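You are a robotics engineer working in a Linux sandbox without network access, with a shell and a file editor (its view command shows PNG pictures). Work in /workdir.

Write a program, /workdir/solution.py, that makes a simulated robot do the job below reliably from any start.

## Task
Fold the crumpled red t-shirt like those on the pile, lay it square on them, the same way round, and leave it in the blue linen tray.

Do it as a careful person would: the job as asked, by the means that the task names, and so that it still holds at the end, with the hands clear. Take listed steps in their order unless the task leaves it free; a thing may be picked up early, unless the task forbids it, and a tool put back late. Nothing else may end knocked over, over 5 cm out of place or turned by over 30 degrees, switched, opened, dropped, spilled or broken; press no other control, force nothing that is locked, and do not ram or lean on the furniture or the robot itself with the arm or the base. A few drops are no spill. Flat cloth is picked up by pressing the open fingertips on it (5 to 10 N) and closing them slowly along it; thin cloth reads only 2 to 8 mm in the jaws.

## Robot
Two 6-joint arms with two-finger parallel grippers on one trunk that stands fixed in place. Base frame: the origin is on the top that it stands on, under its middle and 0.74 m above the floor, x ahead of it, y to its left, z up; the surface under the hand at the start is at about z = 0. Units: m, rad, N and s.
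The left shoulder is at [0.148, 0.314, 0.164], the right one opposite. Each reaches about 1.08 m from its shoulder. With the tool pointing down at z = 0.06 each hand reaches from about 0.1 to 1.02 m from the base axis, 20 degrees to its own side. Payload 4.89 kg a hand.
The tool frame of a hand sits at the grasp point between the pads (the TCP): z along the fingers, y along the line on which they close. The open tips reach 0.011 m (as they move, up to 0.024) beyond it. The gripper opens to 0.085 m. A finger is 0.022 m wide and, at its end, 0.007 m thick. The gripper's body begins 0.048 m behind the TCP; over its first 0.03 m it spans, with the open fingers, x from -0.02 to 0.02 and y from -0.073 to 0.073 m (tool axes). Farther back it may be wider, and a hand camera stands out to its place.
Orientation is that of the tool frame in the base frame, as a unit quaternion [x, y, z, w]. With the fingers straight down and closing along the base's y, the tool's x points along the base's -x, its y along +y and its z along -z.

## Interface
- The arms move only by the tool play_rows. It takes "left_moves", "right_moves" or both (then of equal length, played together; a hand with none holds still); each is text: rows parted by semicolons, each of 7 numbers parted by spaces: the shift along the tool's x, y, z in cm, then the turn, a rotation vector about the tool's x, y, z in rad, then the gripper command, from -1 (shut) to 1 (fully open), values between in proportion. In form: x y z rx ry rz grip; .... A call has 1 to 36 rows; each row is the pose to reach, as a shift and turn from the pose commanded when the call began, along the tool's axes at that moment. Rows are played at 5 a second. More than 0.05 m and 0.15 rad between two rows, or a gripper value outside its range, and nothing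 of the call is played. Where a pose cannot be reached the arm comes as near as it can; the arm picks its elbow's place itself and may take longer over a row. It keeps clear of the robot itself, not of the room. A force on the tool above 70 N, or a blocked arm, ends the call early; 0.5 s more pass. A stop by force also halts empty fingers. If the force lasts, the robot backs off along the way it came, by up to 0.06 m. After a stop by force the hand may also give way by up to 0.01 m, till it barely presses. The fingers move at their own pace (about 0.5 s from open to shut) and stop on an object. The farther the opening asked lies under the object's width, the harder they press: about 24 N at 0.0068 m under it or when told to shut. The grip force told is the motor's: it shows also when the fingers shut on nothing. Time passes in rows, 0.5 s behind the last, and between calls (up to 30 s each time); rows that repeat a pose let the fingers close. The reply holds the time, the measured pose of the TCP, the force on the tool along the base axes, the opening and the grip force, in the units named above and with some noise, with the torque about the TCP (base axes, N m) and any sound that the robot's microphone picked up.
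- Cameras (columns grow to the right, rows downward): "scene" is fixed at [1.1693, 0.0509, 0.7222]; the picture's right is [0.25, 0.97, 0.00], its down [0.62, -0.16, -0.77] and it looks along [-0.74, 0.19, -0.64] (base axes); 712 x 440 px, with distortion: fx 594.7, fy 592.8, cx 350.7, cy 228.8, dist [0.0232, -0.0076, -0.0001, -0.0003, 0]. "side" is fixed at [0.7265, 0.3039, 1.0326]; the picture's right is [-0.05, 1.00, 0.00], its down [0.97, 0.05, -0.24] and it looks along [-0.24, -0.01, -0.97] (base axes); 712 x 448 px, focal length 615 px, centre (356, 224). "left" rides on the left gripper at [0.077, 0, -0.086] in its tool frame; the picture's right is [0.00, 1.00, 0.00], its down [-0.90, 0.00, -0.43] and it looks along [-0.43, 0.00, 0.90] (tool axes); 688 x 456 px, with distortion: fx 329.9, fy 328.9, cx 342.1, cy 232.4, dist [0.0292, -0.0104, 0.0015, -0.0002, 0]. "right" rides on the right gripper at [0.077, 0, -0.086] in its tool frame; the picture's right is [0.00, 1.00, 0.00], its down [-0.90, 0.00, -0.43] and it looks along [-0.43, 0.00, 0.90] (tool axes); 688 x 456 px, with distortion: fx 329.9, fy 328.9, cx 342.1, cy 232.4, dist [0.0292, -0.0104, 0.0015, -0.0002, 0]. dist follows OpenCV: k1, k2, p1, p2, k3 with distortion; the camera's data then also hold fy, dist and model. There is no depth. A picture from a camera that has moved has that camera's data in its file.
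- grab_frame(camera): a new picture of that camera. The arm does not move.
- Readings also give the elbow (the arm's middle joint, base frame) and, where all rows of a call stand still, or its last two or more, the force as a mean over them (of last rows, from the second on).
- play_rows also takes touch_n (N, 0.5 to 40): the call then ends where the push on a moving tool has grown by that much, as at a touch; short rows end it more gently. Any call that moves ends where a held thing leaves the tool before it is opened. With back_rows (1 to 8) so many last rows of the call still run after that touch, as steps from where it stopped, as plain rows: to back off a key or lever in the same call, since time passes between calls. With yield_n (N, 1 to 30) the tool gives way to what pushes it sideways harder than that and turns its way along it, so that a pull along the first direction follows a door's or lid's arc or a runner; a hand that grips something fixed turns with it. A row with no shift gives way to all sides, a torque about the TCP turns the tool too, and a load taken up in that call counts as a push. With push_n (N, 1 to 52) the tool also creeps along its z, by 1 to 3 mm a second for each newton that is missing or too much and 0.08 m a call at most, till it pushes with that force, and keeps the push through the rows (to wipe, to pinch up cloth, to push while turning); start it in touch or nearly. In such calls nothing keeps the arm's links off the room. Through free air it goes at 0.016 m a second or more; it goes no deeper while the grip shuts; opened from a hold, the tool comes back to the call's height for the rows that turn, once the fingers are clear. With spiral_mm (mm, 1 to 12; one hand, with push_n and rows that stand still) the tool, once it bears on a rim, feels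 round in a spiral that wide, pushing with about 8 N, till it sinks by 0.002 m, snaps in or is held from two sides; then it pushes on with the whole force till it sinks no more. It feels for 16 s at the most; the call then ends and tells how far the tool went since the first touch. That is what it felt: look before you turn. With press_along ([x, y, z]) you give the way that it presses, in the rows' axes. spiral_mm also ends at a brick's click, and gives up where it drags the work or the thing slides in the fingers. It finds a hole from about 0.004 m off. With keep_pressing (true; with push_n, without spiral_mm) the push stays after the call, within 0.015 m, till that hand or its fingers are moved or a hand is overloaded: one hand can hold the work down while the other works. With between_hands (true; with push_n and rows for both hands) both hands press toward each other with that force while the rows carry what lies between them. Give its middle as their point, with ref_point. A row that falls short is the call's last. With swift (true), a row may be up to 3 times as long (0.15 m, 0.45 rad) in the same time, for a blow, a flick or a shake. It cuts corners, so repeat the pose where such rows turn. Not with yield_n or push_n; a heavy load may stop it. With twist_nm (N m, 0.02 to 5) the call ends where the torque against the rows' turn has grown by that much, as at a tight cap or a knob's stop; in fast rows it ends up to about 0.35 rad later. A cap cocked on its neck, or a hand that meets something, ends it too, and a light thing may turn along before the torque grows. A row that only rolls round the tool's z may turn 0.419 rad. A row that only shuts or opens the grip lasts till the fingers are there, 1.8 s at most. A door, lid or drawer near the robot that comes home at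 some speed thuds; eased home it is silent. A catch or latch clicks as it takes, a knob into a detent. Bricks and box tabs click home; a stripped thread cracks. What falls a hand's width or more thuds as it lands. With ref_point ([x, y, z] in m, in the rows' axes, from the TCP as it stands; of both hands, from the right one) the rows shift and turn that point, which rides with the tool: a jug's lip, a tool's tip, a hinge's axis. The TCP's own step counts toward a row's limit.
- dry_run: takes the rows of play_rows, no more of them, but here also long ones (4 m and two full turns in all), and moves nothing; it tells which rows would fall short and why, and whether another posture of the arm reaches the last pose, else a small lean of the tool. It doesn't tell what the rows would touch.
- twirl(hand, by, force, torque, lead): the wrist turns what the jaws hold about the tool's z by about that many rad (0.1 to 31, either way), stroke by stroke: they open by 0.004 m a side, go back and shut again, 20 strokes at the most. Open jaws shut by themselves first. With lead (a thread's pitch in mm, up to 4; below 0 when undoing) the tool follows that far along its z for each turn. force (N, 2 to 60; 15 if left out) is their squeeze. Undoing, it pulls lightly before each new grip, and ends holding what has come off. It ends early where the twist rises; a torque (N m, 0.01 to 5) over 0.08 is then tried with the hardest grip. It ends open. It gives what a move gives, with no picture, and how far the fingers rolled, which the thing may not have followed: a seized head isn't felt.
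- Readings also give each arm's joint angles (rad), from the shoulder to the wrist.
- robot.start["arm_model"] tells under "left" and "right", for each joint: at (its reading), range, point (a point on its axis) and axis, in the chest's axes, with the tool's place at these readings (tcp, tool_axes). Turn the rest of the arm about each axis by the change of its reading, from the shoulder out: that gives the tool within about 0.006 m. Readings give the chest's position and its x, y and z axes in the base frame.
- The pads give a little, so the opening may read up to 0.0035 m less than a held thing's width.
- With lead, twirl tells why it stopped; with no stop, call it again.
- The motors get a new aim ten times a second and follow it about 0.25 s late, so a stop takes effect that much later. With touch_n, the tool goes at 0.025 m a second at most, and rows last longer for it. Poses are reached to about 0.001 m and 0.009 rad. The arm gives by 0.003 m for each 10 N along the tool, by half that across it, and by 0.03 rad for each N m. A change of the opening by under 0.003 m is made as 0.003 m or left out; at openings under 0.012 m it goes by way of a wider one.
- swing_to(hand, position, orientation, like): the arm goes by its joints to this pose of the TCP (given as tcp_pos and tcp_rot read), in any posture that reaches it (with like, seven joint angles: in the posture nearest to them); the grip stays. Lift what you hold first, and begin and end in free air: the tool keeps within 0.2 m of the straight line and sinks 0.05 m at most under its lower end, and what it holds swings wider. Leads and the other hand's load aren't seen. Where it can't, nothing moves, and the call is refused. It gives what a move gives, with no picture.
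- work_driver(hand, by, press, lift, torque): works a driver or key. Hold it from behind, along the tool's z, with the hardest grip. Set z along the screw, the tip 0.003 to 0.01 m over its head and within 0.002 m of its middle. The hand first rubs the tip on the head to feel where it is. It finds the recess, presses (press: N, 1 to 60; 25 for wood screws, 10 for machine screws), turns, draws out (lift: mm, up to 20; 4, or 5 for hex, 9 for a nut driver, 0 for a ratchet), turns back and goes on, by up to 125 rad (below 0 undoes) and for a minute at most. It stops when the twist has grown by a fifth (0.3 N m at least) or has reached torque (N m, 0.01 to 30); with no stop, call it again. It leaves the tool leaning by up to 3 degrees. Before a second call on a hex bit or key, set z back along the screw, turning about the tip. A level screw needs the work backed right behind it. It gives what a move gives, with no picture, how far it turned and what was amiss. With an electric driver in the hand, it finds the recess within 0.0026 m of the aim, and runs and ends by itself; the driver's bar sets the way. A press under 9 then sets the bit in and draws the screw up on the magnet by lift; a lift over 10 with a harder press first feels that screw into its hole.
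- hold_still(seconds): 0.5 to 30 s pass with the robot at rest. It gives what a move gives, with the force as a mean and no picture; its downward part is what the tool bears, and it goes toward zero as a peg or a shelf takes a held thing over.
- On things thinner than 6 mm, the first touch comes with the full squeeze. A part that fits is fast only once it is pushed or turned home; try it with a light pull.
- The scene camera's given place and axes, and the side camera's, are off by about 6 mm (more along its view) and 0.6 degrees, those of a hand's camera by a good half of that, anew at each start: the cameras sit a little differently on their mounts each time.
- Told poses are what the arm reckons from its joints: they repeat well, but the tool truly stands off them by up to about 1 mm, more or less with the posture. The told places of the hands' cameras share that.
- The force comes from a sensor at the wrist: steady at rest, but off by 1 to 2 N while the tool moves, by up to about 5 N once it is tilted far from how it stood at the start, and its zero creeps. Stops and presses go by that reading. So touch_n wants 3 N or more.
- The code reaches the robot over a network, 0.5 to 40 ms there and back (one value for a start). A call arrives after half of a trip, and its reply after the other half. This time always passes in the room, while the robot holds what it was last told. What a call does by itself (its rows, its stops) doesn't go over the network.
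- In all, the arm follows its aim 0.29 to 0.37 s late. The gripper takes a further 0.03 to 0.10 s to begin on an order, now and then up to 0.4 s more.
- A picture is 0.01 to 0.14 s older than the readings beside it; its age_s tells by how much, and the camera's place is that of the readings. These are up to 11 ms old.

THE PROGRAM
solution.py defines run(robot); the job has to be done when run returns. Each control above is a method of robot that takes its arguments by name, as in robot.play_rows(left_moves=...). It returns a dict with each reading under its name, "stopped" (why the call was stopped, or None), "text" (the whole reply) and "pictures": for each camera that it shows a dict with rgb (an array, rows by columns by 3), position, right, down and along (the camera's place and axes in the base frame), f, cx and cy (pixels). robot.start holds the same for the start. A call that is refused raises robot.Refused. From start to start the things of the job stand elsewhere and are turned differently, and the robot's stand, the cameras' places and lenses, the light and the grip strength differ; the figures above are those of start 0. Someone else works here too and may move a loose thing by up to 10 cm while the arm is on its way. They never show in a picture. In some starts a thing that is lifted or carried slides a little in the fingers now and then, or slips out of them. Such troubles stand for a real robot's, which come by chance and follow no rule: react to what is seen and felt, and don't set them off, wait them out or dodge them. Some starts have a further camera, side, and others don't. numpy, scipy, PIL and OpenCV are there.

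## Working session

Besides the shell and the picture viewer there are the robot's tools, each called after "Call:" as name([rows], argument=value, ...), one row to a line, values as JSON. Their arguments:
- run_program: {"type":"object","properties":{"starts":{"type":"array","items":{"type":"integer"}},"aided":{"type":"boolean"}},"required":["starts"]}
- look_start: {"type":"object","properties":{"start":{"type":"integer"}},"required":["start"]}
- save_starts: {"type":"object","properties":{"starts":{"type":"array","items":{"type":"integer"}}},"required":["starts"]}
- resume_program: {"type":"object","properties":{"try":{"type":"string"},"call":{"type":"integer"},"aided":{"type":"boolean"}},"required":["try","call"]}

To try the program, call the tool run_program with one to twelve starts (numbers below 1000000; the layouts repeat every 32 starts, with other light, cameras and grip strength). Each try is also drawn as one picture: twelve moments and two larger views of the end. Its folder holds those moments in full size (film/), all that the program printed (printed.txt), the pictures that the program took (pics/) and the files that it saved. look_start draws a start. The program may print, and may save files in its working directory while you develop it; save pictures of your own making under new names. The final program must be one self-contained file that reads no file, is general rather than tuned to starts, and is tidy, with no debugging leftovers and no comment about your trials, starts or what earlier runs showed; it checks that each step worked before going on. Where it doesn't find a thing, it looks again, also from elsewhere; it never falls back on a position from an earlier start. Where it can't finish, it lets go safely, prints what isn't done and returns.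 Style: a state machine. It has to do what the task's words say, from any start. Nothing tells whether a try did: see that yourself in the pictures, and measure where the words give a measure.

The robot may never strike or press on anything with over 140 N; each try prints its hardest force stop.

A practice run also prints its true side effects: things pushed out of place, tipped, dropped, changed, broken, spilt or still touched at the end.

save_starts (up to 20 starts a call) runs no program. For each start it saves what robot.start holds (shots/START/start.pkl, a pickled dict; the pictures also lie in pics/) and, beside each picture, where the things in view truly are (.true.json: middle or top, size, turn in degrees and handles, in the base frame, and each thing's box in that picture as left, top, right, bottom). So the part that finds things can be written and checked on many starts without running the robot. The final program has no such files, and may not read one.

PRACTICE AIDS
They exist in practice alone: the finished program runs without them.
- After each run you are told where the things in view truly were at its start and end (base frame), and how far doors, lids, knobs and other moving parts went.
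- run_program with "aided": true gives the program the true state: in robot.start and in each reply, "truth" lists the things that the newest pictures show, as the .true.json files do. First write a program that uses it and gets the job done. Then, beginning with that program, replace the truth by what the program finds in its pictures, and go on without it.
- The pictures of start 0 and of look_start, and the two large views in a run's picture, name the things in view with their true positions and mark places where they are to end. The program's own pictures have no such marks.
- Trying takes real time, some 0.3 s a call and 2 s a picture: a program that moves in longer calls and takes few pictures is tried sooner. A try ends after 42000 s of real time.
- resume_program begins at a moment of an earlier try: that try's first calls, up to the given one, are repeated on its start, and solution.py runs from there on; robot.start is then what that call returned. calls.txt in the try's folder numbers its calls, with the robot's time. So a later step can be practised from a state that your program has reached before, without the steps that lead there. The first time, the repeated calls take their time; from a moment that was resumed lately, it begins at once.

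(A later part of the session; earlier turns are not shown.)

```bash
cd /workdir && cat src/a_arms.py
```

```text
"""Fold the crumpled red t-shirt and lay it square on the pile in the linen tray.

The shirt is spread by holding it at two corners and drawing it over the table until it lies flat
on its face. One side is folded in and the hem is brought up to the shoulders. Lifted by the folded
side, it is then let down on the pile in a zigzag that tucks the other side under. Every state
begins with a look, and whatever goes wrong leads back to spreading.
"""
import copy
import itertools
import math
from collections import namedtuple
from functools import partial

import cv2
import numpy as np
from scipy.optimize import minimize
from scipy.spatial.transform import Rotation

PI = math.pi


class Trouble(Exception):
    """A step did not do what it should."""


class Unseen(Trouble):
    """A thing is not in the pictures."""


class NoWay(Trouble):
    """The arms cannot make a move."""


# ---------------------------------------------------------------- plane geometry

def unit(angle):
    return np.stack([np.cos(angle), np.sin(angle)], -1)


def bearing(vector):
    return np.arctan2(vector[..., 1], vector[..., 0])


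def length(vector):
    return np.linalg.norm(vector, axis=-1)


def wrap(angle, middle=0.0):
    return (angle - middle + PI) % (2 * PI) - PI + middle


class Frame:
    """A place and heading on the table, or an array of them."""

    def __init__(self, origin, angle):
        self.origin, self.angle = np.asarray(origin, float), angle
        self.x, self.y = unit(angle), unit(angle + PI / 2)

    def world(self, points):
        points = np.asarray(points, float)
        return self.origin + points[..., :1] * self.x + points[..., 1:2] * self.y

    def local(self, points):
        offset = np.asarray(points, float)[..., :2] - self.origin
        return np.stack([(offset * self.x).sum(-1), (offset * self.y).sum(-1)], -1)

    def moved(self, shift):
        return Frame(self.world(shift), self.angle)


def outside_box(points, half):
    """Signed distance from a box that is centred on the origin."""
    excess = np.abs(points) - half
    return length(np.maximum(excess, 0)) + np.minimum(excess.max(-1), 0)


# ---------------------------------------------------------------- the things of the job

TRAY_HALF = np.array([0.195, 0.16])
TRAY_RIM = 0.009
PILE_HALF = np.array([0.186, 0.143])
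PILE_TOP = 0.043
COUNTER_TOP, CLUTTER_TOP = 0.125, 0.4


def off_robot(points):
    """How far points on the table are from the feet of the robot's mast and arms."""
    return np.min([length(points) - 0.05] + [length(points - base[:2]) - 0.08 for base in BASES.values()], 0)


class Room:
    """What the arms have to keep clear of. The tray's x points away from the collars."""

    def __init__(self, cameras):
        self.cameras = np.array(cameras).reshape(-1, 3)
        self.table = self.table_half = self.tray = None
        self.slack = 0.0

    def for_pushing(self):
        """The same room for a hand that has to touch the tray and come close to the counter."""
        room = copy.copy(self)
        room.tray, room.slack = None, 0.035
        return room

    def on_table(self, points):
        return -outside_box(self.table.local(points), self.table_half)

    def off_tray(self, points):
        return outside_box(self.tray.local(points), TRAY_HALF)

    def off_counter(self, points):
        """How far points are from the table's left edge, where a counter adjoins."""
        return self.table_half[1] - self.table.local(points)[..., 1]

    def free(self, points):
        """How far points lie inside the bare part of the table."""
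        return np.min([self.on_table(points), self.off_tray(points), off_robot(points)], 0)

    def clearance(self, centres, radii):
        x, y, z = np.moveaxis(centres, -1, 0)
        gaps = [z, np.hypot(x + 0.1 * z, y) - 0.045]
        gaps += [length(centres - camera) - 0.07 for camera in self.cameras]
        if self.tray is not None:
            gaps.append(np.hypot(np.maximum(self.off_tray(centres) + 0.012, 0), np.maximum(z - PILE_TOP, 0)))
        if self.table is not None:
            beside = self.off_counter(centres)
            gaps += [np.maximum(beside + self.slack, z - COUNTER_TOP), np.maximum(beside + 0.08, z - CLUTTER_TOP)]
        return np.min(gaps, 0) - radii


# ---------------------------------------------------------------- the arms

HANDS = ("left", "right")
OTHER = {"left": "right", "right": "left"}
BASES = {"left": np.array([0.06, 0.42, 0.164]), "right": np.array([0.06, -0.42, 0.164])}
UP = np.array([0.0, 0.0, 1.0])
DOWN = Rotation.from_quat([0, 1, 0, 0])
FINGERTIP = 0.022
OPEN, WIDE, AJAR, NARROW, SHUT = 1.0, 0.4, 0.0, -0.45, -1.0

# A pose is the fingertips' place, the hand's heading, its lean along and across that, and the grip.
YAW, PITCH, ROLL, GRIP = 3, 4, 5, 6
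ANY_LEAN = np.array([lean for lean in itertools.product(np.arange(-4, 5) * 0.3, repeat=2)
                     if math.hypot(*lean) < 1.3])
BOTH_TIPS_DOWN = np.array([(pitch, 0.0) for pitch in np.arange(-5, 6) * 0.2])

# An aim that rests has its lowest fingertip at the point's height, however the hand leans; a square one is not twisted.
Aim = namedtuple("Aim", "point yaw grip leans rests square", defaults=[ANY_LEAN, False, False])
Step = namedtuple("Step", "speed aims pause", defaults=[0.0])
Leg = namedtuple("Leg", "poses seconds")

GRIPPER = np.array([[0, 0, -0.07], [0, 0.045, -0.05], [0, -0.045, -0.05], [0.077, 0, -0.09],
                    [0, 0.02, -0.005], [0, -0.02, -0.005]])
RADII = np.repeat([0.075, 0.06, 0.065, 0.048, 0.046, 0.035, 0.028, 0.016], [2, 6, 2, 10, 6, 1, 3, 2])
MOVING = slice(5, -2)


def attitude(poses):
    zero = np.zeros(len(poses))
    turn = Rotation.from_rotvec(np.c_[zero, zero, poses[:, YAW]])
    return turn * Rotation.from_rotvec(np.c_[poses[:, ROLL], -poses[:, PITCH], zero]) * DOWN


def fingertips(poses):
    """The two outer corners at the end of each finger, for each pose."""
    half = 0.007 + 0.02125 * (poses[:, GRIP] + 1)
    ahead = np.interp(poses[:, GRIP], [-1, 0, 0.4, 0.65, 1], [0.024, 0.022, 0.0186, 0.0158, 0.011]) - FINGERTIP
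    corners = np.stack([np.c_[x + 0 * half, y * half, ahead] for y in (1, -1) for x in (0.011, -0.011)], 1)
    return poses[:, None, :3] + corners @ attitude(poses).as_matrix().transpose(0, 2, 1)


def raised(pose, rises):
    return pose + np.outer(rises, np.eye(7)[2])


def aimed(aim):
    """The poses that serve an aim, one for each of its leans."""
    count = len(aim.leans)
    poses = np.c_[np.tile([*aim.point, aim.yaw], (count, 1)), aim.leans, np.full(count, aim.grip)]
    if aim.rests:
        poses[:, 2] += aim.point[2] - fingertips(poses)[..., 2].min(1)
    return poses


def arm_shape(hand, poses):
    """Centres of the spheres that cover the arm, and its leeway at each of its limits (1 is ample)."""
    axes = attitude(poses).as_matrix()
    along, base, inward = axes[:, :, 2], BASES[hand], 1 if hand == "right" else -1
    tcp = poses[:, :3] - FINGERTIP * along - base
    wrist = tcp - 0.242 * along
    radius = np.maximum(length(wrist[:, :2]), 0.134)
    azimuth = bearing(wrist) - inward * np.arcsin(0.1333 / radius)
    ahead = np.c_[unit(azimuth), 0 * azimuth]
    normal = np.cross(UP, ahead)
    link = np.cross(along, normal)
    spread = length(link)
    link /= spread[:, None] + 1e-9
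    offset = inward * normal
    forearm = wrist - 0.0997 * link - 0.1333 * offset
    span = length(forearm)
    bend = np.arccos(np.clip((span ** 2 - 0.425 ** 2 - 0.3922 ** 2) / (2 * 0.425 * 0.3922), -1, 1))
    lift = (np.arctan2((forearm * ahead).sum(1), forearm[:, 2])
            - np.arctan2(0.3922 * np.sin(bend), 0.425 + 0.3922 * np.cos(bend)))
    elbow = 0.425 * (np.sin(lift)[:, None] * ahead + np.cos(lift)[:, None] * UP)
    roll = wrap(np.arctan2((axes[:, :, 1] * link).sum(1), -(axes[:, :, 0] * link).sum(1)), azimuth - poses[:, YAW])
    links = [(0 * offset - 0.1 * UP, 0 * offset, 2), (0.138 * offset, elbow + 0.138 * offset, 6),
             (elbow + 0.07 * offset, elbow, 2), (0.85 * elbow + 0.15 * forearm, forearm, 7),
             (forearm + 0.045 * offset, forearm + 0.133 * offset, 3), (wrist - 0.05 * link, wrist, 2),
             (wrist + 0.04 * along, wrist + 0.15 * along, 4)]
    centres = [np.linspace(start, end, count, axis=1) for start, end, count in links]
    centres.append(tcp[:, None] + GRIPPER @ axes.transpose(0, 2, 1))
    centres = np.concatenate(centres, 1)
    itself = length(centres[:, -10:, None] - centres[:, None, :6]) - RADII[-10:, None] - RADII[:6]
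    leeway = [(0.808 - span) / 0.04, (span - 0.2) / 0.06, (radius - 0.235) / 0.04, (spread - 0.3) / 0.2,
              (2.9 - np.abs(roll)) / 0.4, (itself.min((1, 2)) - 0.03) / 0.04]
    return centres + base, np.stack(leeway, 1)


def arm_gaps(left, right):
    """The least gap between every one of some shapes of the left arm and of the right one."""
    a, b = (shapes.reshape(-1, 3).astype(np.float32) for shapes in (left, right))
    distance = np.sqrt(np.maximum((a * a).sum(1)[:, None] + (b * b).sum(1) - 2 * a @ b.T, 0))
    distance = distance.reshape(len(left), len(RADII), len(right), len(RADII))
    return ((distance - RADII.astype(np.float32)).min(3) - RADII[:, None]).min(1)


def strain(leeway):
    return np.where(leeway < 0, np.inf, 2 * np.clip(1 - leeway, 0, 1) ** 2)


def cheapest(costs, changes):
    """Dynamic programming over a chain of choices; changes holds one matrix for each axis of a cost."""
    totals = [costs[0]]
    for cost, change in zip(costs[1:], changes):
        total = totals[-1]
        for matrix in change:
            total = (total[..., None] + matrix.reshape(len(matrix), *[1] * (total.ndim - 1), -1)).min(0)
        totals.append(total + cost)
    picks = [np.unravel_index(totals[-1].argmin(), totals[-1].shape)]
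    for total, change in zip(totals[-2::-1], changes[::-1]):
        total = total + sum(np.ix_(*[matrix[:, k] for matrix, k in zip(change, picks[-1])]))
        picks.append(np.unravel_index(total.argmin(), total.shape))
    return totals[-1].min(), picks[::-1]


class Course:
    """The leans open to one hand along a chain of aims."""

    def __init__(self, hand, aims, room, extra):
        poses = [aimed(aim) for aim in aims]
        stacked = np.vstack(poses)
        shapes, leeway = arm_shape(hand, stacked)
        gap = room.clearance(shapes[:, MOVING], RADII[MOVING]).min(1)
        cost = strain(leeway).sum(1) + 0.3 * strain(gap / 0.015) + 0.5 * length(stacked[:, PITCH:GRIP]) ** 2
        cost[0] = extra
        cuts = np.cumsum([len(p) for p in poses])[:-1]
        keep = [np.isfinite(c) for c in np.split(cost, cuts)]
        self.cost = np.inf
        if all(k.any() for k in keep):
            self.poses, self.shapes, self.costs = ([part[k] for part, k in zip(np.split(whole, cuts), keep)]
                                                   for whole in (stacked, shapes, cost))
            self.changes = [0.25 * length(a[:, None, PITCH:GRIP] - b[:, PITCH:GRIP]) ** 2
                            / (length(a[0, :3] - b[0, :3]) + 0.003) for a, b in zip(self.poses, self.poses[1:])]
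            self.cost = cheapest(self.costs, [[c] for c in self.changes])[0]


class Arms:
    """Plans and plays moves of both hands."""

    def __init__(self, robot, room):
        self.robot, self.room = robot, room
        self.pose, self.holding = {}, set()
        self.read(robot.start)

    def read(self, reply):
        self.reply = reply
        for hand in HANDS:
            turn = Rotation.from_quat(reply[hand + "_tcp_rot"])
            point = np.array(reply[hand + "_tcp_pos"]) + turn.apply(FINGERTIP * UP)
            _, _, z, w = (turn * DOWN.inv()).as_quat()
            last = self.pose.get(hand, [0, 0, 0, bearing(point - BASES[hand]), 0, 0, OPEN])
            yaw = wrap(2 * math.atan2(z, w), last[YAW])
            roll, pitch, _ = (Rotation.from_rotvec(-yaw * UP) * turn * DOWN.inv()).as_rotvec()
            self.pose[hand] = np.array([*point, yaw, -pitch, roll, last[GRIP]])

    def point(self, hand):
        return self.pose[hand][:3].copy()

    def gap(self, hand):
        return self.reply[hand + "_finger_gap"]

    def lowest(self, hand):
        return fingertips(self.pose[hand][None])[0, :, 2].min()

    def backward(self, hand, distance):
        return attitude(self.pose[hand][None]).apply(-distance * UP)[0]

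    def here(self, hand, shift=(0, 0, 0), grip=None):
        pose = self.pose[hand]
        return Aim(pose[:3] + shift, pose[YAW], pose[GRIP] if grip is None else grip, pose[None, PITCH:GRIP])

    def plan(self, *legs, twists=(0.0,), period=PI, loose=(), room=None):
        """Chooses the leans for legs of steps and returns the cost and the legs to follow.

        A hand that holds nothing, or is named as loose, may have one of the twists and any number of
        periods added to its yaws. The others keep the twist that they have toward their first aim.
        """
        steps = [step for leg in legs for step in leg]
        ends = {}
        for hand in HANDS:
            pose = self.pose[hand]
            ends[hand] = [Aim(pose[:3], pose[YAW], pose[GRIP], pose[None, PITCH:GRIP])]
            for step in steps:
                ends[hand].append(step.aims.get(hand, ends[hand][-1]))
        counts = [max(math.ceil(max(length(np.subtract(aims[k + 1].point, aims[k].point)) / 0.14,
                                    3 if k == 0 else abs(aims[k + 1].yaw - aims[k].yaw) / 0.6, 1))
                      for aims in ends.values()) for k in range(len(steps))]
        bound = self.holding - set(loose)
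        options = [self.courses(hand, ends[hand], counts, twists, period, hand in bound, room or self.room)
                   for hand in HANDS]
        best = (np.inf,)
        for left, right in sorted(itertools.product(*options), key=lambda pair: pair[0].cost + pair[1].cost)[:12]:
            if left.cost + right.cost > best[0] - 1:
                break
            costs = [a[:, None] + b + 2 * strain((arm_gaps(p, q) - 0.01) / 0.05) if k else a[:, None] + b
                     for k, (a, b, p, q) in enumerate(zip(left.costs, right.costs, left.shapes, right.shapes))]
            cost, picks = cheapest(costs, list(zip(left.changes, right.changes)))
            nodes = np.array([[p[i], q[j]] for p, q, (i, j) in zip(left.poses, right.poses, picks)])
            halfway = (nodes[1:] + nodes[:-1]) / 2
            if cost < best[0] and all(arm_shape(h, halfway[:, k])[1][:, 0].min() > -0.15 for k, h in enumerate(HANDS)):
                best = cost, nodes
        if len(best) == 1:
            raise NoWay("the arms cannot make the move")
        return best[0], self.timed(best[1], legs, counts)

    @staticmethod
    def courses(hand, ends, counts, twists, period, bound, room):
        moved = [aim is not ends[0] for aim in ends]
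        if not any(moved):
            turns = [(0.0, 0.0, 0.0)]
        else:
            first = ends[moved.index(True)]
            if bound:
                turns = [(ends[0].yaw - first.yaw, 0.0, 0.0)]
            else:
                middle = bearing(np.asarray(first.point) - BASES[hand])
                turns = [(turn, twist, 2 * abs(twist) + 0.3 * abs(first.yaw + twist + turn - ends[0].yaw))
                         for twist in twists for turn in np.arange(-4, 5) * period
                         if abs(first.yaw + twist + turn - middle) < 3.2]
        found = []
        for turn, twist, extra in turns:
            turned = [aim._replace(yaw=aim.yaw + turn + twist * (not aim.square),
                                   leans=aim.leans * (-1) ** round(turn / PI)) if flag else aim
                      for aim, flag in zip(ends, moved)]
            chain = turned[:1]
            for a, b, count in zip(turned, turned[1:], counts):
                far = length(np.subtract(a.point, b.point)) > 0.06 or abs(a.yaw - b.yaw) > 0.3
                for share in np.arange(1, count) / count:
                    point, yaw = (np.multiply(p, 1 - share) + np.multiply(q, share) for p, q in zip(a[:2], b[:2]))
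                    chain.append(Aim(point, yaw, b.grip, np.vstack([ANY_LEAN] * int(far) + [a.leans[:1], b.leans])))
                chain.append(b)
            found.append(Course(hand, chain, room, extra))
        return [course for course in found if course.cost < np.inf]

    @staticmethod
    def timed(nodes, legs, counts):
        done, counts, result = 0, iter(counts), []
        for leg in legs:
            poses, seconds = [nodes[done]], [0.0]
            for step in leg:
                for _ in range(next(counts)):
                    done += 1
                    change = nodes[done] - poses[-1]
                    turn = length(change[:, YAW:GRIP]).max()
                    seconds.append(max(length(change[:, :3]).max() / step.speed, turn / 1.4, 0.01))
                    poses.append(nodes[done])
                if step.pause:
                    poses.append(poses[-1])
                    seconds.append(step.pause)
            result.append(Leg(np.array(poses), np.cumsum(seconds)))
        return result

    def follow(self, leg, **options):
        count = math.ceil(leg.seconds[-1] / 0.2)
        times = np.arange(1, count + 1) / count * leg.seconds[-1]
        nodes = np.array([[self.pose[hand] for hand in HANDS], *leg.poses[1:]]).reshape(len(leg.poses), -1)
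        rows = np.array([np.interp(times, leg.seconds, column) for column in nodes.T]).T.reshape(count, 2, -1)
        shapes = [arm_shape(hand, rows[:, k])[0] for k, hand in enumerate(HANDS)]
        if np.diag(arm_gaps(*shapes)).min() < -0.005:
            raise NoWay("the arms would meet")
        for first in range(0, count, 36):
            stopped = self.play({hand: rows[first:first + 36, k] for k, hand in enumerate(HANDS)}, **options)
            if stopped:
                return stopped
        if max(length(self.point(hand) - rows[-1, k, :3]) for k, hand in enumerate(HANDS)) > 0.02:
            raise Trouble("an arm fell short")
        return None

    def go(self, *steps, **options):
        self.follow(self.plan(steps, **options)[1][0])

    def play(self, rows, **options):
        """Plays rows of poses for some hands; returns why a touch ended them, if one did."""
        for hand, poses in rows.items():
            poses = np.vstack([self.pose[hand], poses])
            turns = attitude(poses)
            tcp = poses[:, :3] - turns.apply(FINGERTIP * UP)
            back = turns[0].inv()
            table = np.c_[100 * back.apply(tcp - tcp[0]), (back * turns).as_rotvec(), poses[:, GRIP].clip(-1, 1)]
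            options[hand + "_moves"] = "; ".join(" ".join(f"{v:.4f}" for v in row) for row in table[1:])
            if length(np.diff(tcp, axis=0)).max() > 0.049 or (turns[:-1].inv() * turns[1:]).magnitude().max() > 0.145:
                options["swift"] = True
        try:
            reply = self.robot.play_rows(**options)
        except self.robot.Refused as refusal:
            raise NoWay(f"a move was refused: {refusal}") from refusal
        for hand, poses in rows.items():
            self.pose[hand] = poses[-1]
        self.read(reply)
        lost = {hand for hand in self.holding if self.gap(hand) < 0.0012}
        self.holding -= lost
        if lost:
            raise Trouble("the cloth slipped out of the " + " and the ".join(sorted(lost)) + " hand")
        if reply["stopped"] and ("touch_n" not in options or "limit" in reply["stopped"]):
            raise Trouble(reply["stopped"])
        return reply["stopped"]

    def still(self, hands, grips, rises=0.0):
        """Rows that work the fingers and at most draw the hands back a little."""
        rows = {hand: np.tile(self.pose[hand], (len(grips), 1)) for hand in hands}
        for hand, poses in rows.items():
            poses[:, GRIP] = grips
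            poses[:, :3] += np.outer(rises, self.backward(hand, 1))
        return rows

    def closing(self, hand, inward, press):
        """Rows that shut a resting hand while its lowest fingertip goes on pressing, and then lift it a little.

        If the way into the cloth is given, the inner finger keeps its place and the outer one sweeps up to it.
        """
        grips = np.r_[np.linspace(self.pose[hand][GRIP], -0.6, 4 + int(self.pose[hand][GRIP] > 0.2) * 2), SHUT, SHUT]
        poses = self.still([hand], grips)[hand]
        tips = fingertips(poses)
        if inward is not None:
            inner = tips[:, (tips[0, :, :2] @ inward).argmax()]
            poses[:, :2] += inner[0, :2] - inner[:, :2]
            poses[1:-1, GRIP] = grips[:-2]
        lowest = tips[..., 2].min(1)
        poses[:, 2] += lowest[0] - lowest + np.clip(0.0003 * (self.reply[hand + "_force"][2] - press), -0.002, 0.01)
        return np.vstack([poses, raised(poses[-1], [0.006, 0.014])])

    def pinch(self, hands, inward=None, press=7):
        """Closes fingers that rest on the cloth; those that catch nothing try again, feeling for the pressure."""
        self.play({hand: self.closing(hand, inward, press) for hand in hands})
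        for again in (True, False):
            self.holding |= {hand for hand in hands if self.gap(hand) > 0.0014}
            hands = [hand for hand in hands if hand not in self.holding]
            if not hands:
                return
            if again:
                self.play(self.still(hands, [AJAR] * 4, [0, 0, -0.008, -0.013]))
                self.play(self.still(hands, [AJAR] * 3 + [SHUT]), push_n=7)
        raise Trouble("a pinch caught no cloth")

    def release(self, hands=HANDS, rise=0.11):
        """Opens the fingers and draws them clear."""
        self.holding -= set(hands)
        self.play(self.still(hands, [AJAR] * 5, rise * np.array([0, 0.04, 0.27, 0.64, 1])))
```

```bash
cd /workdir && cat src/b_eyes.py
```

```text
# ---------------------------------------------------------------- seeing

CELL = 0.0025
CORNER = np.array([-0.4, -0.85])
GRID = CORNER + CELL * np.stack(np.meshgrid(np.arange(620), np.arange(760), indexing="ij"), -1).astype(np.float32)
FINGER = np.array([[x, y, z] for x in (-0.017, 0.017)
                   for y, z in [(0.038, 0.016), (0.06, 0.016), (0.03, -0.05), (0.09, -0.025), (0.09, -0.05)]])


def project(picture, points):
    offset = points - np.float32(picture["position"])
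    x, y, depth = (offset @ np.float32(picture[axis]) for axis in ("right", "down", "along"))
    x, y = x / np.maximum(depth, 1e-3), y / np.maximum(depth, 1e-3)
    k1, k2, p1, p2, k3 = np.float32(picture.get("dist", [0] * 5))
    r2 = np.minimum(x * x + y * y, 3)
    gain = 1 + r2 * (k1 + r2 * (k2 + r2 * k3))
    x, y = (x * gain + np.clip(2 * p1 * x * y + p2 * (r2 + 2 * x * x), -0.1, 0.1),
            y * gain + np.clip(2 * p2 * x * y + p1 * (r2 + 2 * y * y), -0.1, 0.1))
    return np.stack([picture["f"] * x + picture["cx"], picture.get("fy", picture["f"]) * y + picture["cy"]], -1), depth


def sample(image, points, blank=0):
    """Values of a map of the table at points."""
    cells = ((np.asarray(points) - CORNER) / CELL).astype(np.float32)
    rows = cells.reshape(-1, cells.shape[-2] if cells.ndim > 1 else 1, 2)
    values = cv2.remap(image.astype(np.float32, copy=False), rows[..., 1], rows[..., 0], cv2.INTER_LINEAR,
                       borderValue=blank)
    return values.reshape(cells.shape[:-1])


def disc(radius):
    size = 2 * round(radius / CELL) + 1
    return cv2.getStructuringElement(cv2.MORPH_ELLIPSE, (size, size))


def morph(mask, operation, radius):
    return cv2.morphologyEx(mask.astype(np.uint8), operation, disc(radius)) > 0


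def distance_to(mask):
    return cv2.distanceTransform((~mask).astype(np.uint8), cv2.DIST_L2, 5) * CELL


def signed_distance(outline):
    """A map of how far inside an outline each place is."""
    mask = np.zeros(GRID.shape[:2], np.uint8)
    cv2.fillPoly(mask, [((outline - CORNER) / CELL)[:, ::-1].round().astype(np.int32)], 1)
    return distance_to(mask == 0) - distance_to(mask > 0)


def largest(mask):
    """The largest patch of a mask, with its holes filled."""
    patch = np.zeros(mask.shape, np.uint8)
    rings, _ = cv2.findContours(mask.astype(np.uint8), cv2.RETR_EXTERNAL, cv2.CHAIN_APPROX_NONE)
    if rings:
        cv2.drawContours(patch, [max(rings, key=cv2.contourArea)], 0, 1, -1)
    return patch > 0


def area(mask):
    return mask.sum() * CELL ** 2


def box(half):
    return np.array([[1, 1], [-1, 1], [-1, -1], [1, -1]]) * half


def inner_points(outline, step):
    """A lattice of points that fills an outline."""
    low, high = outline.min(0), outline.max(0)
    counts = np.ceil((high - low) / step)
    axes = [a + (np.arange(n) + 0.5) / n * (b - a) for a, b, n in zip(low, high, counts)]
    ring = outline.astype(np.float32)
    return np.array([p for p in itertools.product(*axes) if cv2.pointPolygonTest(ring, p, False) > 0])


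def rim_points(outline, step):
    """Points all along an outline."""
    return np.vstack([np.linspace(a, b, math.ceil(length(b - a) / step), endpoint=False)
                      for a, b in zip(outline, np.roll(outline, -1, 0))])


def cover_points(outline):
    return np.vstack([inner_points(outline, 0.07), rim_points(outline, 0.05)])


def fit(points, evidence, guesses, blur=0.006):
    """The frame, at or near one of the guesses, in which the points gather the most evidence."""
    coarse, fine = (cv2.GaussianBlur(evidence.astype(np.float32), (0, 0), width / CELL) for width in (0.02, blur))

    def descend(image, start, reach):
        return minimize(lambda p: -sample(image, Frame(p[:2], p[2]).world(points)).mean(), start, method="Nelder-Mead",
                        options=dict(initial_simplex=start + reach * np.diag([1, 1, 3, 0])[:, :3],
                                     xatol=reach / 30, fatol=1, maxfev=150))

    rough = sorted((descend(coarse, np.r_[g.origin, g.angle], 0.04) for g in guesses), key=lambda r: r.fun)
    best = min((descend(fine, r.x, 0.012) for r in rough[:3]), key=lambda r: r.fun)
    return Frame(best.x[:2], best.x[2])


class View:
    """A hand camera's picture in colours relative to the table's, and the part that the robot leaves clear."""

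    def __init__(self, picture, hand, arms):
        self.picture = picture
        rgb = cv2.GaussianBlur(picture["rgb"].astype(np.float32), (0, 0), 0.7)
        clear = np.ones(rgb.shape[:2], np.uint8)
        for arm in HANDS:
            spheres = arm_shape(arm, arms.pose[arm][None])[0][0][:-10 if arm == hand else None]
            pixels, depth = project(picture, spheres)
            for (u, v), z, radius in zip(pixels, depth, RADII):
                if z > 0.07:
                    stretch = math.hypot(picture["f"], u - picture["cx"], v - picture["cy"])
                    if stretch < 2.2 * picture["f"]:
                        cv2.circle(clear, (int(u), int(v)), int(stretch * (radius + 0.012) / z), 0, -1)
        turn = attitude(arms.pose[hand][None])[0]
        for side in (1, -1):
            corners = arms.point(hand) + turn.apply(FINGER * [1, side, 1] - FINGERTIP * UP)
            cv2.fillConvexPoly(clear, cv2.convexHull(project(picture, corners)[0].astype(np.int32)), 0)
        pixels = rgb[clear > 0][::7]
        low, high = np.percentile(pixels.min(1), [80, 95])
        white = pixels[(pixels.min(1) >= low) & (pixels.min(1) <= high)].mean(0)
        self.layers = np.dstack([rgb / white, clear]).astype(np.float32)

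    def from_above(self, height):
        pixels, depth = project(self.picture, np.dstack([GRID, np.full(GRID.shape[:2], height, np.float32)]))
        layers = cv2.remap(self.layers, pixels.astype(np.float32), None, cv2.INTER_LINEAR)
        return layers[..., :3], (layers[..., 3] > 0.99) & (depth > 0.05)


class Plan:
    """What some views show of a level plane, as maps."""

    def __init__(self, views, height):
        shape = GRID.shape[:2]
        self.seen, self.blue, self.yellow, unlike = (np.zeros(shape, bool) for _ in range(4))
        self.light = np.zeros(shape, np.float32)
        for view in views:
            colour, clear = view.from_above(height)
            r, g, b = np.moveaxis(colour, -1, 0)
            self.seen |= clear
            self.blue |= clear & (b - r > 0.35 * b + 0.03) & (b > 1.2 * g)
            yellow = clear & (r - b > 0.4 * r + 0.1) & (g > 0.68 * r)
            self.yellow |= yellow
            unlike |= clear & ~yellow & (r - (g + b) / 2 < 0.22 * r + 0.015)
            self.light = np.maximum(self.light, colour.min(-1) * clear)
        self.red = morph(self.seen & ~unlike, cv2.MORPH_OPEN, 0.003)
        self.yellow = morph(self.yellow, cv2.MORPH_OPEN, 0.005)


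def find_tray(views, last=None):
    """The tray's frame: blue along its rim, red inside and nothing of either around it."""
    plan = Plan(views, TRAY_RIM)
    rim = plan.blue & (distance_to(plan.red) < 0.04) & (distance_to(plan.light > 0.6) < 0.04)
    patch = largest(morph(rim, cv2.MORPH_DILATE, 0.04)) & rim
    if area(patch) < (0.003 if last is None else 0.0002):
        raise Unseen("the tray is not in sight")
    near = np.minimum(distance_to(patch), distance_to(plan.yellow & (distance_to(patch) < 0.25))) < 0.2
    if last is not None:
        near |= outside_box(last.local(GRID), TRAY_HALF) < 0.02
    pile = plan.red & near
    evidence = 2.0 * (plan.blue | plan.yellow) + 0.3 * pile - (plan.seen & ~plan.blue & ~pile)
    guesses = [Frame(GRID[mask].mean(0), angle) for mask in (patch, pile, plan.yellow & near) if mask.any()
               for angle in np.arange(4) * PI / 4]
    if last is not None:
        guesses = [last] + [guess for guess in guesses if length(guess.origin - last.origin) < 0.13]
    tray = fit(inner_points(box(TRAY_HALF), 0.008), evidence, guesses, 0.004)
    return tray, sample(plan.seen, tray.world(inner_points(box(TRAY_HALF + 0.02), 0.02))).mean()


def tray_strays(views, room):
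    """Whether the tray's rim shows beside the place where it was last seen."""
    beside = np.abs(room.off_tray(GRID) - 0.075) < 0.055
    return area(Plan(views, TRAY_RIM).blue & beside & (room.free(GRID) > 0.01)) > 0.0006


def find_pile(views, tray):
    """The frame of the pile's top shirt, whose x points away from the collar."""
    plan = Plan(views, PILE_TOP)
    top = largest(plan.red & (outside_box(tray.local(GRID), TRAY_HALF) < 0.02))
    points = inner_points(PILE_OUTLINE, 0.006)
    return fit(points, 2.0 * top - plan.seen, [tray, Frame(tray.origin, tray.angle + PI)], 0.004)


def packet_flaws(views, pile):
    """How the shirt on the pile differs from those under it, each as a share of what is allowed."""
    plan = Plan(views, PILE_TOP + 0.012)
    local = pile.local(GRID)
    outside = outside_box(local, PILE_HALF)
    top = largest(morph(plan.red & (outside < 0.06), cv2.MORPH_OPEN, 0.005))
    mark = plan.yellow & top
    if not 0.6 < area(mark) / PRINT_AREA < 1.4:
        return {"print hidden": np.inf}
    along, across = np.abs(local[mark].mean(0) - PILE_PRINT)
    return {"sticking out": outside[top].max() / 0.018, "off the middle": across / 0.02, "too far along": along / 0.03}


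def find_table(views, tray):
    """The table's frame and half size, from the straight lines where its pale top ends."""
    plan = Plan(views, 0.0)
    light = cv2.GaussianBlur(plan.light, (0, 0), 1.5)
    slope = np.dstack(np.gradient(light))
    plain = morph(plan.seen & ~plan.red & ~plan.blue, cv2.MORPH_ERODE, 0.012)
    edge = plain & (length(slope) > 0.022) & (light > 0.5) & (outside_box(tray.local(GRID), TRAY_HALF) > 0.005)
    points, outward, weight = GRID[edge], bearing(-slope[edge]), length(slope[edge])
    pale = GRID[largest(morph(light > 0.65, cv2.MORPH_OPEN, 0.02))]
    best = (-1,)
    for angle in tray.angle + np.arange(-0.3, 0.3, 0.01):
        score, limits = 0, []
        for normal in angle + np.arange(4) * PI / 2:
            facing = np.abs(wrap(outward - normal)) < 0.35
            least = max(tray.origin @ unit(normal) + 0.14, *(base[:2] @ unit(normal) + 0.04 for base in BASES.values()))
            votes, bins = np.histogram(points[facing] @ unit(normal), np.arange(least, 1.2, 0.004),
                                       weights=weight[facing])
            votes = np.convolve(votes, [1, 2, 1], "same")
            score += votes.max()
            limits.append(bins[votes.argmax()] + 0.002 if votes.max() > 15 else None)
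        best = max(best, (score, angle, limits))
    _, angle, limits = best
    far, left, near, right = (limit or np.percentile(pale @ unit(angle + k * PI / 2), 99.5)
                              for k, limit in enumerate(limits))
    return Frame([0, 0], angle).moved([(far - near) / 2, (left - right) / 2]), np.array([far + near, left + right]) / 2


def symmetric(half):
    return np.vstack([half, np.flip(half, 0) * [1, -1]])


# The flat shirt: x from the hem toward the collar, y to the left of that.
HALF_OUTLINE = np.array([(0, 0.233), (0.406, 0.24), (0.387, 0.292), (0.503, 0.375), (0.603, 0.208), (0.65, 0.075),
                         (0.632, 0.03)])
OUTLINE = symmetric(HALF_OUTLINE)
COVER = cover_points(OUTLINE)
INSIDE = signed_distance(OUTLINE)
SHIRT_LENGTH, SHOULDER, SIDE_FOLD = OUTLINE[:, 0].max(), 0.63, 0.132
PILE_OUTLINE = symmetric(np.array([PILE_HALF, (-0.15, 0.143), (-0.186, 0.073), (-0.172, 0.03)]))
# The points to take the shirt by, by kind and side: the place and the way that it faces.
CORNERS = {(kind, side): (place * np.array([1, side]), side * way) for side in (1, -1) for kind, place, way in
           [("hem", HALF_OUTLINE[0], 0.75 * PI), ("sleeve", HALF_OUTLINE[3], 0.435 * PI), ("shoulder", (0.585, 0.238), 0.54)]}
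BODY_RIM = np.array([(x, y) for x, y in rim_points(OUTLINE, 0.05) if x < 0.37 or abs(y) < 0.17])
PRINT, PILE_PRINT, PRINT_AREA = np.array([0.465, 0.0]), np.array([0.012, 0.0]), 0.0028
COLLAR = np.array([0.636, 0.0])
INSET = 0.02
HOLDS = [place - INSET * unit(bearing(place - COVER.mean(0))) for place in rim_points(OUTLINE, 0.035)]


def folded_outline(side, hem):
    """The outline with one side folded in, from the collar to a line across the body."""
    rest = OUTLINE[5:] * [1, side]
    rest[-1, 0] = hem
    return np.vstack([[(hem, side * SIDE_FOLD), (SHOULDER, side * SIDE_FOLD)], rest])


def fallen(outline, side):
    """An outline whose sleeve on one side has fallen over."""
    return outline[side * outline[:, 1] < 0.25]


def grasp_place(corner):
    place, way = CORNERS[corner]
    return place - INSET * unit(way)


class Cloth:
    """The loose shirt as it lies on the table."""

    def __init__(self, views, room):
        plan = Plan(views, 0.006)
        self.bare = (room.on_table(GRID) > 0.005) & (room.off_tray(GRID) > 0.01)
        self.known = plan.seen & self.bare
        red = morph(plan.red & (room.on_table(GRID) > -0.02) & (room.off_tray(GRID) > 0.01), cv2.MORPH_CLOSE, 0.003)
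        self.mask = largest(red)
        self.area = area(self.mask)
        if self.area < 0.004:
            raise Unseen("the shirt is not in sight")
        self.print = plan.yellow & self.mask
        self.face_up = area(self.print) > 0.001
        self.lettered = area(morph(self.mask, cv2.MORPH_ERODE, 0.04) & ~plan.red & (plan.light > 0.45)) > 0.00015
        self.centre = GRID[self.mask].mean(0)
        self.clear = self.known & ~self.mask
        self.hidden = area(morph(self.mask, cv2.MORPH_DILATE, 0.01) & self.bare & ~plan.seen)
        rim = self.mask & ~morph(self.mask, cv2.MORPH_ERODE, CELL) & (distance_to(self.clear) < 0.006)
        self.rim = GRID[rim].astype(float)
        self.evidence = 1.0 * self.mask - self.clear

    def match(self, outlines, angles):
        """The frame in which one of some outlines covers the cloth best, and their intersection over union."""
        found = []
        for outline in outlines:
            points = inner_points(outline, 0.01)
            middle = points.mean(0)
            frame = fit(points - middle, self.evidence, [Frame(self.centre, angle) for angle in angles]).moved(-middle)
            size = cv2.contourArea(outline.astype(np.float32))
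            both, bare = (sample(mask, frame.world(points)).mean() * size for mask in (self.mask, self.clear))
            found.append((frame, both / (area(self.mask & self.known) + bare)))
        return max(found, key=lambda pair: pair[1])

    def align(self, frame, points):
        """The frame near a given one that puts the collar and the sides on the cloth's rim, and how far points are from it."""
        distance = np.abs(distance_to(self.mask) - distance_to(~self.mask))
        middle = PRINT
        frame = fit(BODY_RIM[BODY_RIM[:, 0] > 0.1] - middle, np.exp(-distance / 0.015) * self.known, [frame.moved(middle)], CELL).moved(-middle)
        places = frame.world(points)
        return frame, np.where(sample(self.known, places) > 0.5, sample(distance, places), np.nan)

    def doubled(self, ends):
        """Fits a shirt that is doubled along a line near the ends that it was held by.

        Returns the intersection over union, that line's frame on the flat shirt and on the table, and
        how much of each layer is gathered in pleats along it.
        """
        line = Frame(ends.mean(0), bearing(ends[1] - ends[0]))
        line = Frame(line.origin, line.angle + PI * (line.local(self.centre)[1] < 0))
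        points = GRID[::5, ::5][(self.mask | self.clear & (distance_to(self.mask) < 0.2))[::5, ::5]]
        mask = sample(self.mask, points) > 0.5

        def frames(held, change):
            return (Frame(held.world([0, change[0]]), held.angle + change[1]),
                    Frame(line.world(change[2:4]), line.angle + change[4]), abs(change[5]))

        def misfit(change, held):
            held, fold, pleats = frames(held, change)
            local = fold.local(points)
            depth = np.maximum(*(sample(INSIDE, held.world((local + [0, pleats]) * [1, flip]), -1) for flip in (1, -1)))
            cover = np.clip(0.5 + np.minimum(depth, local[:, 1]) / 0.03, 0, 1)
            return (3 * np.sum((change * [1, 0.3, 1, 0.5, 0.3, 0.7]) ** 2)
                    - cover[mask].sum() / (mask.sum() + cover[~mask].sum()))

        start, span = np.array([0, 0, 0, -0.02, 0, 0.05]), min(length(ends[1] - ends[0]), 0.75)
        holds = [Frame((p + q) / 2, bearing(q - p)) for p, q in itertools.permutations(HOLDS, 2)
                 if p[1] > 0 and abs(length(q - p) - span) < 0.035]
        simplex = start + np.diag([0.03, 0.08, 0.03, 0.03, 0.08, 0.04, 0])[:, :6]
        fits = [(minimize(misfit, start, (held,), "Nelder-Mead", options=dict(initial_simplex=simplex, maxfev=170)), held)
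                for held in sorted(holds, key=lambda held: misfit(start, held))[:8]]
        if not fits:
            return 0, None, None, 0
        best, held = min(fits, key=lambda pair: pair[0].fun)
        return (-best.fun, *frames(held, best.x))

    def as_laid(self, ends):
        """Places for the fingers on the corners that lie open after the shirt was laid down doubled."""
        likeness, held, fold, pleats = self.doubled(ends)
        if likeness < 0.72:
            return {}
        mirror = int(np.sign(held.local(PRINT)[1]))
        grasps = {}
        for (kind, side), (place, way) in CORNERS.items():
            x, y = held.local(place)
            point = fold.world([x, max(abs(y) - pleats, 0)])
            if abs(y) > pleats + 0.05 and sample(INSIDE, held.world([x, -y]), -1) < -0.02:
                grasps[kind, side * mirror] = self.grasp_near(point, fold.angle + np.sign(y) * (way - held.angle), 0.09)
            elif length(ends - point).min() < 0.1:
                end = ends[length(ends - point).argmin()]
                grasps[kind, side * mirror] = self.grasp_near(end, bearing(end - ends.mean(0)), 0.09)
        return grasps

    def grasp_near(self, place, way, radius=0.06):
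        """A place for the fingers just inside the cloth's point that sticks out that way near a place."""
        near = self.rim[length(self.rim - place) < radius]
        if not len(near):
            return None
        tip = near[((near - place) @ unit(way) - 0.25 * length(near - place)).argmax()]
        inward = GRID[self.mask & (length(GRID - tip) < 0.04)].mean(0) - tip
        return tip + INSET * inward / length(inward)

    def tips(self):
        """Points of the outline with the way that they point, those that stick out the most first."""
        core = morph(self.mask, cv2.MORPH_OPEN, 0.0225)
        height = sample(distance_to(core if core.any() else self.mask) * (distance_to(self.print) > 0.06), self.rim)
        found = []
        for k in np.argsort(-height):
            if all(length(self.rim[k] - place) > 0.06 for place, _ in found):
                inward = GRID[self.mask & (length(GRID - self.rim[k]) < 0.04)].mean(0) - self.rim[k]
                found.append((self.rim[k], bearing(-inward)))
            if len(found) == 6:
                break
        return found

    def edge(self, frame, start, way):
        """How far the cloth goes from a point of a frame along a direction of it, over a strip some centimetres wide."""
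        along = np.arange(0, 0.5, CELL / 2)
        across = np.array([-way[1], way[0]]) * np.linspace(-0.015, 0.015, 5)[:, None, None]
        inside = sample(self.mask, frame.world(np.add(start, along[:, None] * way + across))) > 0.5
        return np.median(along[inside.argmin(1)])

    def straightened(self, frame, side):
        """The frame, turned about the collar, in which one side of the flat shirt is as far out as it should be."""
        excess = self.edge(frame, (0.3, 0), (0, side)) - HALF_OUTLINE[0, 1]
        return Frame(frame.world(COLLAR), frame.angle - side * math.atan2(excess, COLLAR[0] - 0.3)).moved(-COLLAR)

    def squared(self, frame, side, stations, turn=0.3):
        """The frame, turned from a given one by so much at most, that fits a folded side's crease and the collar's top."""
        edges = [self.edge(frame, (x, 0), (0, side)) for x in stations]
        slope = np.clip(np.polyfit(stations, edges, 1)[0], -turn, turn)
        width = np.median(edges - slope * np.array(stations))
        frame = Frame(frame.world([0, side * (width - SIDE_FOLD)]), frame.angle + side * math.atan(slope))
        top = 0.55 + max(self.edge(frame, (0.55, y), (1, 0)) for y in (0.08, 0.06, -0.06, -0.08))
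        return frame.moved([top - SHIRT_LENGTH, 0])
```

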